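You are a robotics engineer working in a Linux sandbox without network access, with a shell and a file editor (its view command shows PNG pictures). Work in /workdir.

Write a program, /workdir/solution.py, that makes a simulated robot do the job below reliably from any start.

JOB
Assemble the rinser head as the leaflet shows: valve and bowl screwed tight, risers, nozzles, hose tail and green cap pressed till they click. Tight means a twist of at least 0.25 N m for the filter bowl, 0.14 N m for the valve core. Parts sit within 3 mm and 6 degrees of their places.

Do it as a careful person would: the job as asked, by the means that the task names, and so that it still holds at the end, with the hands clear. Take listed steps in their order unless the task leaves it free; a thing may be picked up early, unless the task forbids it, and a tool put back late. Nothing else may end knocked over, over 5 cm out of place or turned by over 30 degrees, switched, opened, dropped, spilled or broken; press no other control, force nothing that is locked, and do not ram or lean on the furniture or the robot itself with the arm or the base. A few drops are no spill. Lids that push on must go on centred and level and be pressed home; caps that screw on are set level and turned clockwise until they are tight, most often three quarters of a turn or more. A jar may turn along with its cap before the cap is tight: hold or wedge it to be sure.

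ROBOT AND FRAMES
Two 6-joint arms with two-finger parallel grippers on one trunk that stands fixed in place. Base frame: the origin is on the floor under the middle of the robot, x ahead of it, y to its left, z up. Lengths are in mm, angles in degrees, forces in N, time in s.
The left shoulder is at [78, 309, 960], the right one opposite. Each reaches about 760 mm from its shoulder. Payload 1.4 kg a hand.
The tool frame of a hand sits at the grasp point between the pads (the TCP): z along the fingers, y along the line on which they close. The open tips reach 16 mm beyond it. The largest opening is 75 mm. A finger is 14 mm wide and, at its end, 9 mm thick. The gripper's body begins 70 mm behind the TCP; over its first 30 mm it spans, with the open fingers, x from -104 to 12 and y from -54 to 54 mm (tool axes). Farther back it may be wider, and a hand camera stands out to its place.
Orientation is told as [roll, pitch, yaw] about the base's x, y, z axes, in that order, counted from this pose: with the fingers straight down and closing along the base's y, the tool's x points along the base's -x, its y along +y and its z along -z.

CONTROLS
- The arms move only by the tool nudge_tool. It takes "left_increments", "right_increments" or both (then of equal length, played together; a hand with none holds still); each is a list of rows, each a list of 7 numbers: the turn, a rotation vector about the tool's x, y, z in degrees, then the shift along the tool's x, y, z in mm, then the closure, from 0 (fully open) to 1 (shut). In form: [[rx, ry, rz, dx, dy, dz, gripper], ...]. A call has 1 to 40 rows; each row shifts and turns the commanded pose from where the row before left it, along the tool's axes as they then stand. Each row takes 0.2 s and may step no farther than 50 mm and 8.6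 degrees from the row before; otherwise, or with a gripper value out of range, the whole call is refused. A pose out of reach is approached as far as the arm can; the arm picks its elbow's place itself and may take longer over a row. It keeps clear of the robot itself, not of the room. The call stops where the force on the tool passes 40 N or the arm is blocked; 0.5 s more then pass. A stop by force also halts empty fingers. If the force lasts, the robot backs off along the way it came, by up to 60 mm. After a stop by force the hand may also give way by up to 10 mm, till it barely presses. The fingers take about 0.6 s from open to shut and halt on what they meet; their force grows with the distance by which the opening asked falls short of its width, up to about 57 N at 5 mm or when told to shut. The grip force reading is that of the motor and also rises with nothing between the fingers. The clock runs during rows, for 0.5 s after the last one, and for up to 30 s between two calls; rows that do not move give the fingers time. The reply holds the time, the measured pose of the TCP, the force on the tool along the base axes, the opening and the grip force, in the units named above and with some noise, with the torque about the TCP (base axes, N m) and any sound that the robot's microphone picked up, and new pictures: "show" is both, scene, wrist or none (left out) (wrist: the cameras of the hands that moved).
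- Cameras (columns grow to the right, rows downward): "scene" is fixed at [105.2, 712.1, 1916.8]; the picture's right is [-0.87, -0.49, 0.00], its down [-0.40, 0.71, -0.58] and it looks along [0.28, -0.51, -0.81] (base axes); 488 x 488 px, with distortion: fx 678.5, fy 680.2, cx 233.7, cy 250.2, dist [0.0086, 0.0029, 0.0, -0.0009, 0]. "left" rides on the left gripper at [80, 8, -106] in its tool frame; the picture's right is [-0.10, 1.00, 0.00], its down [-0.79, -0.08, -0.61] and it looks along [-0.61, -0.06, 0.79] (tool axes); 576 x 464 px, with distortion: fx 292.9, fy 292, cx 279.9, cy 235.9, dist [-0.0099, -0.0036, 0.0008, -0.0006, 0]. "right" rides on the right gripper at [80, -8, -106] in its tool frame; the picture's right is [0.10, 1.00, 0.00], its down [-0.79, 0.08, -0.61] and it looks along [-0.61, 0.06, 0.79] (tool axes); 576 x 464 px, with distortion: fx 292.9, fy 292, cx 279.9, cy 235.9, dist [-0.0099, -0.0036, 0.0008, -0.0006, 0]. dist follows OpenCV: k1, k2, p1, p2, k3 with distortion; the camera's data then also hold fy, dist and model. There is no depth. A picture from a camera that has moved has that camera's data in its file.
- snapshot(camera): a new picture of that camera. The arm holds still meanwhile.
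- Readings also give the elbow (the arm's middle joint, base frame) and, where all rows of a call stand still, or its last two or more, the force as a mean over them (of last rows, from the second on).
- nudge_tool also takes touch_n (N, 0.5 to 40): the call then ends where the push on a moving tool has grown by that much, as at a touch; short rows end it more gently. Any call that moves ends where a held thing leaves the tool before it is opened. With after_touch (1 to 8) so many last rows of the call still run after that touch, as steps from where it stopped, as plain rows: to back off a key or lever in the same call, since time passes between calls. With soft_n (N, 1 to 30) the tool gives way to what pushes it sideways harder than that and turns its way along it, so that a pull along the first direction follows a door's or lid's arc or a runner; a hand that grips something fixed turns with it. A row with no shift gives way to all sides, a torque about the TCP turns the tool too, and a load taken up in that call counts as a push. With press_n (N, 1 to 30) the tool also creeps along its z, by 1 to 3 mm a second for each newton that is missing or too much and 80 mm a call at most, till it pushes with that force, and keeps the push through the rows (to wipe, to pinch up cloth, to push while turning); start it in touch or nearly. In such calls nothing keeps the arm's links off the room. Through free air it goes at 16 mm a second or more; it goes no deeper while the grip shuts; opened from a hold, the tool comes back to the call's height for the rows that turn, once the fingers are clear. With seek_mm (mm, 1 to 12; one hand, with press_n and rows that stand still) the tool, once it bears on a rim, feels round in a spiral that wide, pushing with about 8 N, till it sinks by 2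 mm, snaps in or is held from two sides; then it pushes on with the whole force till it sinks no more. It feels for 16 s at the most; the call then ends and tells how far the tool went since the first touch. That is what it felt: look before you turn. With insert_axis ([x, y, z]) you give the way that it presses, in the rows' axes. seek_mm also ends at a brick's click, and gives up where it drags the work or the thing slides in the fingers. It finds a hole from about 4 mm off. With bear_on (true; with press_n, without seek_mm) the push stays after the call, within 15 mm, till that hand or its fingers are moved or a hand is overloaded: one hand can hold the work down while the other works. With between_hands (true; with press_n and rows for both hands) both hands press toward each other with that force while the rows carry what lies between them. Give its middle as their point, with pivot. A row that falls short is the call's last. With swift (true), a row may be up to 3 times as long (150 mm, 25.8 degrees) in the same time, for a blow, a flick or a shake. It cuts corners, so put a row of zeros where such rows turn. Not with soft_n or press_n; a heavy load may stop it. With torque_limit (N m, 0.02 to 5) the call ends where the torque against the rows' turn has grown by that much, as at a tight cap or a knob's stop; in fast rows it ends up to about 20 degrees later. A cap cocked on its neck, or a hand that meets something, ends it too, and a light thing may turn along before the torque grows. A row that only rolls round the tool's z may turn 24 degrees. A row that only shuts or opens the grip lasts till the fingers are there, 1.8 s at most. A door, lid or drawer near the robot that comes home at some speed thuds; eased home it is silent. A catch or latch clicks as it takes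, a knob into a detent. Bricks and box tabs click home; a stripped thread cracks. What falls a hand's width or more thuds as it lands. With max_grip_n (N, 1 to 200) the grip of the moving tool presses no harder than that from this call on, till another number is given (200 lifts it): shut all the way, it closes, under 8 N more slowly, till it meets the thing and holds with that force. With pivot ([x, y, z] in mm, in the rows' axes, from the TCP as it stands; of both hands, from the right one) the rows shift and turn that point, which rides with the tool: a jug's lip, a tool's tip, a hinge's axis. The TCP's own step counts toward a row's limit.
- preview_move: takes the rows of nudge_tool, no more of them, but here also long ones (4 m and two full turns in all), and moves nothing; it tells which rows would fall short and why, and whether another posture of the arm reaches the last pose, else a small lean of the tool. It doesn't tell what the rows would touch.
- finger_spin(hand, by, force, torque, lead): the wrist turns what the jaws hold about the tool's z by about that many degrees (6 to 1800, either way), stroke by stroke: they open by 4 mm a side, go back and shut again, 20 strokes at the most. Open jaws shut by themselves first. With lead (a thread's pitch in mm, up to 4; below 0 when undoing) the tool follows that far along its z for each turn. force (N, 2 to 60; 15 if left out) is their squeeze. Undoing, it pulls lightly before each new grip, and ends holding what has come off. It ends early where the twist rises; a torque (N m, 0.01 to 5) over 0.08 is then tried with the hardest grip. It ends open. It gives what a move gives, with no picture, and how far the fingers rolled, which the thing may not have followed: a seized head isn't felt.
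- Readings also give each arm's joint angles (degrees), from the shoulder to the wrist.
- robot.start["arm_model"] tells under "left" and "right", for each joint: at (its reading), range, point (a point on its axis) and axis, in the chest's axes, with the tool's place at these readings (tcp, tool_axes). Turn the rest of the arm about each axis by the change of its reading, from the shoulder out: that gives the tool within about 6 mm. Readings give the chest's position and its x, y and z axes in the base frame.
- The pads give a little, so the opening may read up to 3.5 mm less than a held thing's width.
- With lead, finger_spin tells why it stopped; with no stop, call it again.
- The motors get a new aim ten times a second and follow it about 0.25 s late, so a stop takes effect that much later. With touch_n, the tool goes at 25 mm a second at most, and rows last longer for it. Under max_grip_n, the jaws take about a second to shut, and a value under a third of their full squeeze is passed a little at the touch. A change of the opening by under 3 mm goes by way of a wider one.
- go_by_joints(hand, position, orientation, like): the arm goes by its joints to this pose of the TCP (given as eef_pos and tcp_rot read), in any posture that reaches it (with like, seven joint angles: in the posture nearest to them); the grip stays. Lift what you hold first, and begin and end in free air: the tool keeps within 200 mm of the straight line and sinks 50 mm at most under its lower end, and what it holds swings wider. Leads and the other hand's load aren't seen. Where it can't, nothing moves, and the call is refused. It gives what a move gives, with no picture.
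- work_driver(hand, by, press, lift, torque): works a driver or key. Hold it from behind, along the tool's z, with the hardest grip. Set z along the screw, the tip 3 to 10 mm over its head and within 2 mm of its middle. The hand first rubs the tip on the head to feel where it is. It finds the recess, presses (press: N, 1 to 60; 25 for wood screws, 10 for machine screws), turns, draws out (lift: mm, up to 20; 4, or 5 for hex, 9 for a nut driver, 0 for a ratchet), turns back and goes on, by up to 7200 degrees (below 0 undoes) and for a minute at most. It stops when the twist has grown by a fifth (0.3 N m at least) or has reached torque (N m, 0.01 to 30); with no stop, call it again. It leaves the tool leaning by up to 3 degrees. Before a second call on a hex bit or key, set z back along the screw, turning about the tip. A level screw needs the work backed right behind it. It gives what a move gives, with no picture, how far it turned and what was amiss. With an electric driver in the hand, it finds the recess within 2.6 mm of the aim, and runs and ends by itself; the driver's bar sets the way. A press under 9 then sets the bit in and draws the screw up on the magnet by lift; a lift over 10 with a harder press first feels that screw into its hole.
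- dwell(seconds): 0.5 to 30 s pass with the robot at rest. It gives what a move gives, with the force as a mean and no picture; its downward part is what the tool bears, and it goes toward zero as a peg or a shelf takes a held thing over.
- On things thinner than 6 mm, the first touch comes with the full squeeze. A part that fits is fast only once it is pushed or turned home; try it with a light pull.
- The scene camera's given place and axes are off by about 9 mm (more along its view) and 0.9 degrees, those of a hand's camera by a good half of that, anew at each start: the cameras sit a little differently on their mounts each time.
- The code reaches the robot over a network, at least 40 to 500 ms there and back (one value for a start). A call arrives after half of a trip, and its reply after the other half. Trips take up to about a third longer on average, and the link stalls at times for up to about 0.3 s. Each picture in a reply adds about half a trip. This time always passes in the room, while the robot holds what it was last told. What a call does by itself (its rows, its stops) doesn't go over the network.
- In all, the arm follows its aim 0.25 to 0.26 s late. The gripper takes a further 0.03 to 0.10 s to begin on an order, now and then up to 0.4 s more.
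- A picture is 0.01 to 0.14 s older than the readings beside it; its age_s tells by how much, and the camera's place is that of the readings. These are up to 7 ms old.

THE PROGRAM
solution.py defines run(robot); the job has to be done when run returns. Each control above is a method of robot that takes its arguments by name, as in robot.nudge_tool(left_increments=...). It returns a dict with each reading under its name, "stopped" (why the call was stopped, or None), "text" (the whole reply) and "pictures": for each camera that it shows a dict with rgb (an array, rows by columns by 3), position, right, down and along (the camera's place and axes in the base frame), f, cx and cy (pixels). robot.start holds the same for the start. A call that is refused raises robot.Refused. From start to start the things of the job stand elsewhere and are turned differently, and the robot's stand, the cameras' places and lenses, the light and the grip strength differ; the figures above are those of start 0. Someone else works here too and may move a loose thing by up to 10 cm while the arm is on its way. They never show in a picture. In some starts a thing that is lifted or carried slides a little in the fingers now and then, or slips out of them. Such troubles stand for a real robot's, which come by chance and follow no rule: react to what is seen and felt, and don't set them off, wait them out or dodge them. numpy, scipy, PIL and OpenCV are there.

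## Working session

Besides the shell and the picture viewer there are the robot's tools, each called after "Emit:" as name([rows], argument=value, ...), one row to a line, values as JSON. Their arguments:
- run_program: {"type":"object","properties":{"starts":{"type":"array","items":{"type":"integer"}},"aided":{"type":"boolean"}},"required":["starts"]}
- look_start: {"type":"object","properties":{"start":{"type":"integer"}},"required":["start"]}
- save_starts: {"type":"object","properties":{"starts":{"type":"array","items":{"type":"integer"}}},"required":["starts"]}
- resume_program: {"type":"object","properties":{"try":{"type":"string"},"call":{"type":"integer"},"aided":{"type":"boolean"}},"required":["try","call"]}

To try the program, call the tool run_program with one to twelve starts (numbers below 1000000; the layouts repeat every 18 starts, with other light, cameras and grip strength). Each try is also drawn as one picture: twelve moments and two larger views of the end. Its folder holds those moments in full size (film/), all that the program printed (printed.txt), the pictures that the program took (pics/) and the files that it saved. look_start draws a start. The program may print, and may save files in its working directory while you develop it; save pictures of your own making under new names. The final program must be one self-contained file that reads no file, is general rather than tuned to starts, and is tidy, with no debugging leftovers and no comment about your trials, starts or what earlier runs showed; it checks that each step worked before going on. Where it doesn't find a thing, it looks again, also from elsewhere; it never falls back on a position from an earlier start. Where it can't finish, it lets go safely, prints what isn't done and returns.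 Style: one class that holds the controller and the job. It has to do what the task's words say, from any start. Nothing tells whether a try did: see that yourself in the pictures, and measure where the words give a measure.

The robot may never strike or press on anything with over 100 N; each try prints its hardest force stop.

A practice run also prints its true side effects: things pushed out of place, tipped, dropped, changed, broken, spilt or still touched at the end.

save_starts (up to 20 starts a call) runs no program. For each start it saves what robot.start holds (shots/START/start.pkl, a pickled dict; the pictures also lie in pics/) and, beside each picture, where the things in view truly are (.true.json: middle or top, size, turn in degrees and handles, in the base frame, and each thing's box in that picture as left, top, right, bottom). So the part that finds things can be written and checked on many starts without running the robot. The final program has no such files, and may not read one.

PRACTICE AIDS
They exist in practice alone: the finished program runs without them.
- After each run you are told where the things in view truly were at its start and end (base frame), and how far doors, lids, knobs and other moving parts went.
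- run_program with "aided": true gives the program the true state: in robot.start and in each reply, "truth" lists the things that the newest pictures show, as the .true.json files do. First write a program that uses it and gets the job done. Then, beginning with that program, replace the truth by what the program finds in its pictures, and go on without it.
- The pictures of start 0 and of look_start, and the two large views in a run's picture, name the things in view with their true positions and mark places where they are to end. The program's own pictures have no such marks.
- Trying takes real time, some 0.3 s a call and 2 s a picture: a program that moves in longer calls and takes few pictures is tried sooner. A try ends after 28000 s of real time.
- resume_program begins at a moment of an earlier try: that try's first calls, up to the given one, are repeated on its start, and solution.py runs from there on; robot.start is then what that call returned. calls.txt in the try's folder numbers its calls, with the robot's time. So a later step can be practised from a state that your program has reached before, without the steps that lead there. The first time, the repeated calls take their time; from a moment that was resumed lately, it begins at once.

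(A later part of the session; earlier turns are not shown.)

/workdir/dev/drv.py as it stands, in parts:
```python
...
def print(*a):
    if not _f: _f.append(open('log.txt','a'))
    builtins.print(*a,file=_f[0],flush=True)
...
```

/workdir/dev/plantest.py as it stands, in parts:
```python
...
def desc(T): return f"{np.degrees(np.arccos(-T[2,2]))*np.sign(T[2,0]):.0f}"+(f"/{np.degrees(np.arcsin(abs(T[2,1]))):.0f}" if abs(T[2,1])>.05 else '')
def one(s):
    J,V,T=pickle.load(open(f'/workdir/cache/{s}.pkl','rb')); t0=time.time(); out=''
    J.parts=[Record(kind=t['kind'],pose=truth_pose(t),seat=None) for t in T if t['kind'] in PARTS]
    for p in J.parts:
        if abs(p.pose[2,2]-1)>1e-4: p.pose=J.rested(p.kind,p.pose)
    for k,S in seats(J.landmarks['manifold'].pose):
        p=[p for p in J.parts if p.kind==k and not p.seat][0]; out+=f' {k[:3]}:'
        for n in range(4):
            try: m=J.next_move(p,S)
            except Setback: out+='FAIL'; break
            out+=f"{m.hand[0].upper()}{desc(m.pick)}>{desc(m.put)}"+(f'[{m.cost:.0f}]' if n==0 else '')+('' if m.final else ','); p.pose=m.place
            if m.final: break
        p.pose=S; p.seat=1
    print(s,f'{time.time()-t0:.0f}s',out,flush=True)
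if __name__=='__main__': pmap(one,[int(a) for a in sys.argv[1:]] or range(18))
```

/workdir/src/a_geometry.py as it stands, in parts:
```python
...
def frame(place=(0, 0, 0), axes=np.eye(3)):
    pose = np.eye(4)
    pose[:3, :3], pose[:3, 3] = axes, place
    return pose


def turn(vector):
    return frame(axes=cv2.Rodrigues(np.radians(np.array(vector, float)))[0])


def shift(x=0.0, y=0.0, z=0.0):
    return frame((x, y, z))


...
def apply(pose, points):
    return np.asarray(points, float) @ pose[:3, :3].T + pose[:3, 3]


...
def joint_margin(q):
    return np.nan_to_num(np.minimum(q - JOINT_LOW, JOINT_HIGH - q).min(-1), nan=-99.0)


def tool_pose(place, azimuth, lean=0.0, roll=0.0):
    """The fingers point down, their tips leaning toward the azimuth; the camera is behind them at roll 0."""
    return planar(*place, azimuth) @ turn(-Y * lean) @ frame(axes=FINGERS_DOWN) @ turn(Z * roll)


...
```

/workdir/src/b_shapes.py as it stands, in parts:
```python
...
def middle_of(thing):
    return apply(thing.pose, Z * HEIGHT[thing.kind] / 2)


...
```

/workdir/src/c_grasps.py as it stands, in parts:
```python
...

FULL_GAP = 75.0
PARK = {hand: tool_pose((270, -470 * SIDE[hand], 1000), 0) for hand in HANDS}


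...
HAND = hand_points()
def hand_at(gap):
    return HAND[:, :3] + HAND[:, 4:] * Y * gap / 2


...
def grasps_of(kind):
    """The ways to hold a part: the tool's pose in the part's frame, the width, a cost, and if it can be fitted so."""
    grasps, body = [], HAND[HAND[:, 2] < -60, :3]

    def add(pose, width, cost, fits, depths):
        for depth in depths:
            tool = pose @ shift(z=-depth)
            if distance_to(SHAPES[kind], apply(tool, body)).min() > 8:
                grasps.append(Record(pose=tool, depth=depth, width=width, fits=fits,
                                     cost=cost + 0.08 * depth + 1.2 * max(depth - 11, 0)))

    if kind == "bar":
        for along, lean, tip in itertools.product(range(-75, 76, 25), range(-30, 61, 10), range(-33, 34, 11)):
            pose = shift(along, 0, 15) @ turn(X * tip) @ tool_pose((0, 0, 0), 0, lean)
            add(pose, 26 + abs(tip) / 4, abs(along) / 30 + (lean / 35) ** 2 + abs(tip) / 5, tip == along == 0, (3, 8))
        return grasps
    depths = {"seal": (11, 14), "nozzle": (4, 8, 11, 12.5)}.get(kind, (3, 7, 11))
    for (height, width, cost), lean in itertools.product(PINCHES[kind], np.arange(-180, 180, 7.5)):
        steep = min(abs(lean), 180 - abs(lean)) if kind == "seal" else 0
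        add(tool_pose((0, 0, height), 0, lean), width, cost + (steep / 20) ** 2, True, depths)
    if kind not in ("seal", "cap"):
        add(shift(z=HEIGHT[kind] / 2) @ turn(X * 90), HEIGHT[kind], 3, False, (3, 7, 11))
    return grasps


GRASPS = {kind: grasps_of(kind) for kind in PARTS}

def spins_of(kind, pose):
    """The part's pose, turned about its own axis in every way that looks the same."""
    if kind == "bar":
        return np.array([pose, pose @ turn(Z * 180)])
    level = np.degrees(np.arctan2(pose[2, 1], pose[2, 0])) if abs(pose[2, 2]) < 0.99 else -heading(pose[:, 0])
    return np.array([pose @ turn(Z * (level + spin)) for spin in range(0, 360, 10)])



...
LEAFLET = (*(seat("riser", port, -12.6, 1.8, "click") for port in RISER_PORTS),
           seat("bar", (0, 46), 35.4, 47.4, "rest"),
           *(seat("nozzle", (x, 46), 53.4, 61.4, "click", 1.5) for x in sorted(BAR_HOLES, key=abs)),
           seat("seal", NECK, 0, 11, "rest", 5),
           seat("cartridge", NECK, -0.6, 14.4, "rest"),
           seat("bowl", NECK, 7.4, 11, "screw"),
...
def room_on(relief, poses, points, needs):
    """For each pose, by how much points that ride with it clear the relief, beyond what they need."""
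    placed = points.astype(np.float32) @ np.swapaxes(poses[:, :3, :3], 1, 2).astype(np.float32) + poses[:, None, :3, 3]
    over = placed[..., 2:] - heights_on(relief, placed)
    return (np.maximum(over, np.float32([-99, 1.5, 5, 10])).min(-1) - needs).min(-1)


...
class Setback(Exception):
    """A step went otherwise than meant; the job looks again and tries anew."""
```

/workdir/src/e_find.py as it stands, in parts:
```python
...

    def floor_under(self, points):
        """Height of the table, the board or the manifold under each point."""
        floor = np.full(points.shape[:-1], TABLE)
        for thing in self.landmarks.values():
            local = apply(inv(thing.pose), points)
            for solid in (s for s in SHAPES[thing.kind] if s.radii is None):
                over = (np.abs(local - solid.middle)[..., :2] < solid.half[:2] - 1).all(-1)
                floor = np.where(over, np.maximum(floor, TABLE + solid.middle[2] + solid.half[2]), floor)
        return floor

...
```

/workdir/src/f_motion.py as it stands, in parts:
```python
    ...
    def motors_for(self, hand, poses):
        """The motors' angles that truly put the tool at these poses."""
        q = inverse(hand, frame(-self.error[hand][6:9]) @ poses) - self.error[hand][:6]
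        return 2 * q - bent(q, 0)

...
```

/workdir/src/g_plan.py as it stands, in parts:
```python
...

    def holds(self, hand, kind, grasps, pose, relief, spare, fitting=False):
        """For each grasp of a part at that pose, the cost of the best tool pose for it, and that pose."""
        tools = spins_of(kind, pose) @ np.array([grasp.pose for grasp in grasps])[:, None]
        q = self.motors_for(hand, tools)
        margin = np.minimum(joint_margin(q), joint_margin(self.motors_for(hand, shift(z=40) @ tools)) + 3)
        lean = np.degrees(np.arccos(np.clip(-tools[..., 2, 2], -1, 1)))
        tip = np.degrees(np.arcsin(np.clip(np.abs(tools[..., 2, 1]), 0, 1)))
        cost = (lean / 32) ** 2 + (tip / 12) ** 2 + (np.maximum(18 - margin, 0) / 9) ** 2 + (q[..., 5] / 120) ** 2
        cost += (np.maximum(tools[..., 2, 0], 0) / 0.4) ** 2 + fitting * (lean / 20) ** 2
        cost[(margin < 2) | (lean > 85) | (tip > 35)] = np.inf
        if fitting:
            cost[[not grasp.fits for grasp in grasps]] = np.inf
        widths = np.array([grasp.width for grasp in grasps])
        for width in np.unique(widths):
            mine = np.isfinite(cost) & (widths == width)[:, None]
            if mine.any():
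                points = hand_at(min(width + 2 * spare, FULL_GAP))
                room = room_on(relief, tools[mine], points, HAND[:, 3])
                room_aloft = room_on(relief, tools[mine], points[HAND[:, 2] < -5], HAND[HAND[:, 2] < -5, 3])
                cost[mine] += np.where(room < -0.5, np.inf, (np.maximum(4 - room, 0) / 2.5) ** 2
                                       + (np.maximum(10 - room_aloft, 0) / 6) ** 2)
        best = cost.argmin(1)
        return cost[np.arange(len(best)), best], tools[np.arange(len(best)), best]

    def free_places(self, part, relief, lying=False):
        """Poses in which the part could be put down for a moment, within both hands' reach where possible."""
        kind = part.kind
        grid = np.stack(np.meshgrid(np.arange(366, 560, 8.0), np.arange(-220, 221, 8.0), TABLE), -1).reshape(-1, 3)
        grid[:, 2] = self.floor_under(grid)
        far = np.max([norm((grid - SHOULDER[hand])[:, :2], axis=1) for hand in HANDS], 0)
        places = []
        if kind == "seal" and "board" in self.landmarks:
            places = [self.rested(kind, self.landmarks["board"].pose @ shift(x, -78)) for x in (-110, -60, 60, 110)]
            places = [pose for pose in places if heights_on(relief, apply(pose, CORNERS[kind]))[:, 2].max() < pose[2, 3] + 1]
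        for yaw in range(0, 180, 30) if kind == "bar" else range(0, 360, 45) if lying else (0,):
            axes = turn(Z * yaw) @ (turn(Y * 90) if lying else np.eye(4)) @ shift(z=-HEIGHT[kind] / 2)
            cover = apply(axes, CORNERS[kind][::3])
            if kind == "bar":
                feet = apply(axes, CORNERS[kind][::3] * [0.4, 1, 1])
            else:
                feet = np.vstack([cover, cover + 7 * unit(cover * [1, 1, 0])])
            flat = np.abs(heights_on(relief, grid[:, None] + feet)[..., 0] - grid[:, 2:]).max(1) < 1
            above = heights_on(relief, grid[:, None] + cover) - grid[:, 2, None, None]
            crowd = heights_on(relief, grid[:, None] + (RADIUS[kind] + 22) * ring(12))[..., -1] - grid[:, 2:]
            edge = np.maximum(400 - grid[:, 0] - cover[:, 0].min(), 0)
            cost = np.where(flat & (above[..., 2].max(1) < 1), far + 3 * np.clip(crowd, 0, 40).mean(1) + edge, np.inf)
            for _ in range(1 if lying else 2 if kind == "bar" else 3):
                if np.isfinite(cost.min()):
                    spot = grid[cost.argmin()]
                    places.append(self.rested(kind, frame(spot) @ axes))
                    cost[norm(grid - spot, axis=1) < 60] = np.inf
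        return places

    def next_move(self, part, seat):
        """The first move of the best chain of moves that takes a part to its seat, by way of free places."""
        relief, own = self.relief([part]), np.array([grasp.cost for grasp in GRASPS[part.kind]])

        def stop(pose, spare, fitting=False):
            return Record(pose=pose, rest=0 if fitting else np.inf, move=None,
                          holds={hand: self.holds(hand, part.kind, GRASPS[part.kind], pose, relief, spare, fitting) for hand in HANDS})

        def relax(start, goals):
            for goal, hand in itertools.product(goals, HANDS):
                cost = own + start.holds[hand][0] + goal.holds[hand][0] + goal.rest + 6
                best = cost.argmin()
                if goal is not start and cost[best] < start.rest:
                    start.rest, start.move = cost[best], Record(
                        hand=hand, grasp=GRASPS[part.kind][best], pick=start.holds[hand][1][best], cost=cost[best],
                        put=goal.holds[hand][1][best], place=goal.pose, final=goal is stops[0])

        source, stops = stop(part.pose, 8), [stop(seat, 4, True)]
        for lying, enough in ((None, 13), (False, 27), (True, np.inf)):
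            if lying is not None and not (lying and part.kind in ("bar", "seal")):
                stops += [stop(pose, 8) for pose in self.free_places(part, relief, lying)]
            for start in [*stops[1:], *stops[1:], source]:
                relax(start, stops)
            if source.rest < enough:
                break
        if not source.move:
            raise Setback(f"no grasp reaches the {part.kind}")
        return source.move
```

View /workdir/v/a.png

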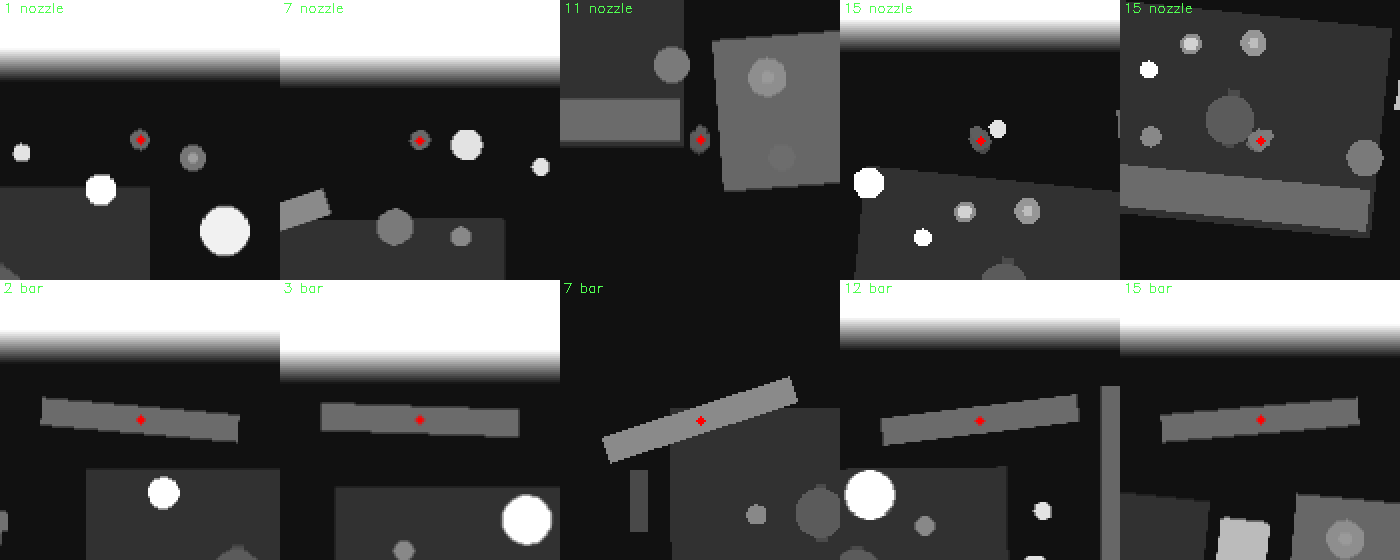

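```bash
cd /workdir; export OMP_NUM_THREADS=1 OPENBLAS_NUM_THREADS=1; python - <<'E'
p='src/c_grasps.py'; s=open(p).read()
s=s.replace('''                grasps.append(Record(pose=tool, depth=depth, width=width, fits=fits,
                                     cost=cost + 0.08 * depth + 1.2 * max(depth - 11, 0)))
''','''                grasps.append(Record(pose=tool, width=width, fits=fits, cost=cost + 0.08 * depth + max(depth - 11, 0)))
''')
s=s.replace('''        for along, lean, tip in itertools.product(range(-75, 76, 25), range(-30, 61, 10), range(-33, 34, 11)):
            pose = shift(along, 0, 15) @ turn(X * tip) @ tool_pose((0, 0, 0), 0, lean)
            add(pose, 26 + abs(tip) / 4, abs(along) / 30 + (lean / 35) ** 2 + abs(tip) / 5, tip == along == 0, (3, 8))
''','''        for along, lean, tip in itertools.product(range(-75, 76, 25), range(-30, 51, 10), range(-28, 29, 7)):
            pose = shift(along, 0, 15) @ turn(X * tip) @ tool_pose((0, 0, 0), 0, lean)
            cost = abs(along) / 30 + (lean / 35) ** 2 + abs(tip) / 4
            add(pose, 26 + abs(tip) / 5, cost, tip == along == 0, (8, 12) if tip else (3, 8))
''')
s=s.replace('''def spins_of(''','''def any_pinches(part):
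    """Ways to take a part from above just as it lies, good only for moving it."""
    grasps, middle = [], middle_of(part)
    for azimuth, lean, depth in itertools.product(range(0, 360, 15), range(-30, 46, 15), (7, 11)):
        tool = inv(part.pose) @ tool_pose(middle, azimuth, lean)
        across = apply(inv(tool), CORNERS[part.kind])[:, 1]
        if np.ptp(across) < FULL_GAP - 10:
            grasps.append(Record(pose=tool @ shift(0, (across.min() + across.max()) / 2, -depth), width=np.ptp(across),
                                 fits=False, cost=np.ptp(across) / 5 + 0.08 * depth))
    return grasps


def spins_of(''')
open(p,'w').write(s)

p='src/g_plan.py'; s=open(p).read()
a=s.index('    def holds('); b=s.index('    def free_places(')
s=s[:a]+'''    def holds(self, hand, grasps, poses, relief, fitting=False):
        """For each grasp of a part that has one of these poses, the cost of the best tool pose, and that pose."""
        tools = poses @ np.array([grasp.pose for grasp in grasps])[:, None]
        q = self.motors_for(hand, tools)
        margin = np.minimum(joint_margin(q), joint_margin(self.motors_for(hand, shift(z=30) @ tools)) + 3)
        lean = np.degrees(np.arccos(np.clip(-tools[..., 2, 2], -1, 1)))
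        tip = np.degrees(np.arcsin(np.clip(np.abs(tools[..., 2, 1]), 0, 1)))
        cost = (lean / 32) ** 2 + (tip / 12) ** 2 + (np.maximum(18 - margin, 0) / 9) ** 2 + (q[..., 5] / 120) ** 2
        cost += (np.maximum(tools[..., 2, 0], 0) / 0.4) ** 2 + fitting * ((lean / 16) ** 2 + (tip / 2) ** 2)
        cost[(margin < 2) | (lean > 85) | (tip > 35)] = np.inf
        if fitting:
            cost[[not grasp.fits for grasp in grasps]] = np.inf
        widths, aloft = np.array([grasp.width for grasp in grasps]), HAND[:, 2] < -5
        for width in np.unique(widths):
            for spare in (LEAST_SPARE, 2 * LEAST_SPARE):
                mine, points = np.isfinite(cost) & (widths == width)[:, None], hand_at(min(width + 2 * spare, FULL_GAP))
                if mine.any() and spare == LEAST_SPARE:
                    room = room_on(relief, tools[mine], points, HAND[:, 3])
                    cost[mine] += np.where(room < -0.5, np.inf, (np.maximum(4 - room, 0) / 2.5) ** 2)
                elif mine.any():
                    room = room_on(relief, tools[mine], points[aloft], HAND[aloft, 3])
                    cost[mine] += (np.clip(10 - room, 0, 12) / 6) ** 2
        best = cost.argmin(1)
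        return cost[np.arange(len(best)), best], tools[np.arange(len(best)), best]

'''+s[b:]
a=s.index('    def next_move(')
s=s[:a]+'''    def seat_poses(self, step, manifold):
        """The poses in which a part may be let go of at its seat; a far bar has to come a little askew."""
        pose = manifold @ frame(step.place + Z * step.slack)
        tips = (0, -2, 2, -4, 4, -6, 6) if step.kind == "bar" else (0,)
        return np.concatenate([spins_of(step.kind, pose @ turn(X * tip)) for tip in tips])

    def stop_at(self, grasps, poses, relief, fitting=False):
        """A place in a chain of moves, with each hand's holds there."""
        return Record(pose=poses[0], fitting=fitting, rest=np.inf, move=None,
                      holds={hand: self.holds(hand, grasps, poses, relief, fitting) for hand in HANDS})

    def link(self, part, grasps, start, goals):
        """Gives a stop the move to one of the goals that leaves the least cost to the end."""
        own = np.array([grasp.cost for grasp in grasps])
        for goal, hand in itertools.product(goals, HANDS):
            cost = own + start.holds[hand][0] + goal.holds[hand][0] + goal.rest + 6
            best = cost.argmin()
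            if goal is not start and cost[best] < start.rest:
                start.rest, start.move = cost[best], Record(
                    part=part, hand=hand, grasp=grasps[best], pick=start.holds[hand][1][best], cost=cost[best],
                    place=goal.holds[hand][1][best] @ inv(grasps[best].pose), final=goal.fitting)

    def move_toward(self, part, step, without=()):
        """The first move of the best chain of moves that takes a part to its seat by way of free places, or None."""
        relief, grasps = self.relief([part, *without]), GRASPS[part.kind]
        source = self.stop_at(grasps, spins_of(part.kind, part.pose), relief)
        if np.isinf([source.holds[hand][0] for hand in HANDS]).all():
            return None
        stops = [self.stop_at(grasps, self.seat_poses(step, self.landmarks["manifold"].pose), relief, True)]
        stops[0].rest = 0
        for lying, enough in ((None, 13), (False, 30), (True, np.inf)):
            if lying is not None and not (lying and part.kind in ("bar", "seal")):
                stops += [self.stop_at(grasps, spins_of(part.kind, pose), relief)
                          for pose in self.free_places(part, relief, lying)]
            for start in [*stops[1:], *stops[1:], source]:
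                self.link(part, grasps, start, stops)
            if source.rest < enough:
                break
        return source.move

    def move_aside(self, part, grasps, away_from):
        """The best move that takes a part to a free place far enough from a point, or None."""
        relief = self.relief([part])
        source = self.stop_at(grasps, spins_of(part.kind, part.pose) if grasps is GRASPS[part.kind] else part.pose[None], relief)
        places = [pose for pose in self.free_places(part, relief, part.pose[2, 2] < 0.9, away_from)]
        stops = [self.stop_at(grasps, spins_of(part.kind, pose), relief) for pose in places]
        for stop in stops:
            stop.rest = 0
        self.link(part, grasps, source, stops)
        return source.move

    def next_move(self, step):
        """What to move next for a step of the leaflet: one of its parts, or else what is in the way of one."""
        mine = [part for part in self.loose() if part.kind == step.kind]
        mine.sort(key=lambda part: norm(middle_of(part)[:2] - SHOULDER["right"][:2]) + 300 * (part.pose[2, 2] < 0.9))
        for part in mine:
            move = self.move_toward(part, step)
            if move:
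                return move
        for part in mine:
            near = sorted(self.loose(), key=lambda other: norm(middle_of(other) - middle_of(part)))[1:5]
            for group in [*([other] for other in near), near[:2], near]:
                if self.move_toward(part, step, group):
                    moves = (self.move_aside(other, GRASPS[other.kind], middle_of(part)) for other in group)
                    move = next(filter(None, moves), None)
                    if move:
                        return move
            move = self.move_aside(part, any_pinches(part), middle_of(part))
            if move:
                return move
        raise Setback(f"no grasp reaches the {step.kind}")
'''
s=s.replace("def free_places(self, part, relief, lying=False):","def free_places(self, part, relief, lying=False, away_from=None):")
s=s.replace('''        places = []
        if kind == "seal"''','''        if away_from is not None:
            far += 4 * np.maximum(170 - norm((grid - away_from)[:, :2], axis=1), 0)
        places = []
        if kind == "seal"''')
open(p,'w').write(s)
p='src/e_find.py'; s=open(p).read()
s=s.replace('''    def floor_under(''','''    def loose(self):
        return [part for part in self.parts if part.seat is None]

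    def floor_under(''')
open(p,'w').write(s)
p='src/c_grasps.py'; s=open(p).read()
s=s.replace("FULL_GAP = 75.0\n","FULL_GAP = 75.0\nLEAST_SPARE = 4.0  # between an open finger and the part\n")
open(p,'w').write(s)
p='dev/plantest.py'; s=open(p).read()
a=s.index('    for k,S in seats'); b=s.index("    print(s,")
s=s[:a]+'''    for st in LEAFLET:
        out+=f' {st.kind[:3]}:'
        for n in range(6):
            try: m=J.next_move(st)
            except Setback: out+='FAIL'; m=Record(part=[p for p in J.loose() if p.kind==st.kind][0]); break
            out+=(f'({m.part.kind})' if m.part.kind!=st.kind else '' if any(g is m.grasp for g in GRASPS[st.kind]) else '(any)')+f"{m.hand[0].upper()}{desc(m.pick)}>{desc(m.place@m.grasp.pose)}"+(f'[{m.cost:.0f}]' if n==0 else '')+('' if m.final else ','); m.part.pose=m.place
            if m.final: break
        m.part.pose=J.landmarks['manifold'].pose@frame(st.place); m.part.seat=st.place
'''+s[b:]
open(p,'w').write(s)
E
python dev/plantest.py 1 2 3 7 11 12 15 16| cut -c1-400
```

```text
2 25s  ris:R-30>-30[12] ris:L-8>-8[34],R-30>60,R-0>0 bar:L0/21>0/21[32],R-10>-10 noz:R-8>-8[9] noz:R-8>-8[9] noz:R-23>-23[12] noz:L0>0[14],R0>0 sea:L8>8[11] car:L8>8[9] bow:L-38>-38[15] cor:L-19>0[38],L30>-60 cap:L-30>-30[13] tai:R-38>-38[17]
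1 26s  ris:L0>0[12],R0>0 ris:L-30>-30[12] bar:L-5>0[14],R0>0 noz:L0>0[14],R0>0 noz:L0>0[14],R0>0 noz:L10/10>0[37],R-45>45 noz:(cartridge)L-30>-30[8],L-38>-38,R-0>0 sea:L0>0[21],R8>8 car:R-0>0[7] bow:R-30>-30[12] cor:L-38>-38[16],R-8>-8 cap:R-23>-23[10] tai:R0>0[8]
7 19s  ris:R-30>-30[12] ris:L-15>-15[35],R23>-68,R-15>-15 bar:L-20>-20[20],R0>0 noz:R8>8[11] noz:R-23>-23[13] noz:R-30>-30[17] noz:R-45>-45[26],R8>8 sea:R0>0[9] car:R-38>-38[14] bow:R25/10>-68[26],R-0>0 cor:R-8>-8[7] cap:R-30>-30[12] tai:R0>0[7]
3 23s  ris:R-38>-38[15] ris:L0>0[13],R0>0 bar:L0/21>0/21[31],R0>0 noz:R0>0[7] noz:L0>0[14],R0>0 noz:L-8>-8[14],R0>0 noz:L0>0[14],R0>0 sea:L-8>-8[16],R-0>0 car:R-15>-15[8] bow:L-23>-23[14],R-0>0 cor:R-8>-8[7] cap:R0>0[7] tai:R-30>-30[13]
11 17s  ris:L-30>-30[12] ris:L0>0[6] bar:L-20>-20[10] noz:R0>0[8] noz:L0>0[9] noz:L-8>-8[15],R-0>0 noz:FAIL sea:L0>0[8] car:L-30>-30[13] bow:R-38>-38[15] cor:L-30>-30[14] cap:R8>8[9] tai:L0>0[14],R0>0
12 28s  ris:R-23>-23[9] ris:L0>0[12],R0>0 bar:L24/14>24/14[32],R-10>-10 noz:R-15>-15[11] noz:L0>0[15],R0>0 noz:L0>0[22],R-30>-30 noz:L-41>-8[34],L38>-52,R-0>0 sea:L-23>-23[15] car:R0>0[7] bow:L-30>-30[12] cor:L0>0[16],R-23>-23 cap:R-30>-30[12] tai:L-8>-8[38],L38>-52
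15 34s  ris:L0>0[13],R0>0 ris:L-30>-30[12] bar:L-42/14>-42/14[31],R0>0 noz:L-8>-8[14],R-0>0 noz:L-38>53[35] noz:L-26>8[35],R-45>45 noz:(seal)L0>0[7],L-26>8,R-45>45 sea:R-15>-15[11] car:L-15>-15[14],Rnan>0 bow:L-21>-23[29],R-52>38 cor:L-15>-15[13],Rnan>0 cap:R-15>-15[8] tai:L-15>-15[14],Rnan>0
16 22s  ris:L0>0[13],R0>0 ris:L0>0[13],R0>0 bar:L0/7>0/7[18],R0>0 noz:R0>0[9] noz:R-23>-23[12] noz:R-30>-30[20] noz:L0>0[15],R0>0 sea:L-8>-8[16],R-0>0 car:R-8>-8[7] bow:L-45>-45[16],R-0>0 cor:R-30>-30[12] cap:L-45>-45[18],R-0>0 tai:L0>0[14],R0>0/workdir/dev/plantest.py:7: RuntimeWarning: invalid value encountered in arccos
  def desc(T): return f"{np.degrees(np.arccos(-T[2,2]))*np.sign(T[2,0]):.0f}"+(f"/{np.degrees(np.arcsin(abs(T[2,1]))):.0f}" if abs(T[2,1])>.05 else '')
```

```bash
cd /workdir && ls -la && wc -l src/* dev/*.py
```

```text
total 48
drwxr-xr-x 10 agent agent 4096 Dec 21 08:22 .
drwxr-xr-x 22 root  root  4096 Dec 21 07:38 ..
drwxr-xr-x  3 agent agent 4096 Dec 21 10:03 cache
drwxr-xr-x  3 agent agent 4096 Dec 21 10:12 dev
drwxr-xr-x  2 agent agent 4096 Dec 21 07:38 pics
drwxr-xr-x 40 agent agent 4096 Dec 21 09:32 runs
drwxr-xr-x 20 agent agent 4096 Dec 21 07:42 shots
-rw-r--r--  1 agent agent   45 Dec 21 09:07 solution.py
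drwxr-xr-x  2 agent agent 4096 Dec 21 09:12 src
drwxr-xr-x  3 agent agent 4096 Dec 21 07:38 start0
drwxr-xr-x  2 agent agent 4096 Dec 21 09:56 v
   148 src/a_geometry.py
    28 src/a_palette.py
   202 src/b_shapes.py
   133 src/c_grasps.py
   337 src/c_vision.py
   160 src/d_calib.py
   118 src/e_find.py
   145 src/f_motion.py
   143 src/g_plan.py
    26 src/h_job.py
    39 dev/boot.py
    18 dev/cal.py
    23 dev/collect_old.py
    66 dev/drv.py
    29 dev/em.py
   138 dev/exp.py
    78 dev/exp1.py
    84 dev/fingerfit.py
    26 dev/fnd.py
    63 dev/harness.py
    42 dev/kin.py
    51 dev/learn.py
    60 dev/mfit.py
    22 dev/plantest.py
    11 dev/plot.py
    32 dev/prof.py
    24 dev/prof2.py
    29 dev/shapefit.py
    40 dev/tcal.py
    24 dev/vw.py
  2339 total
```

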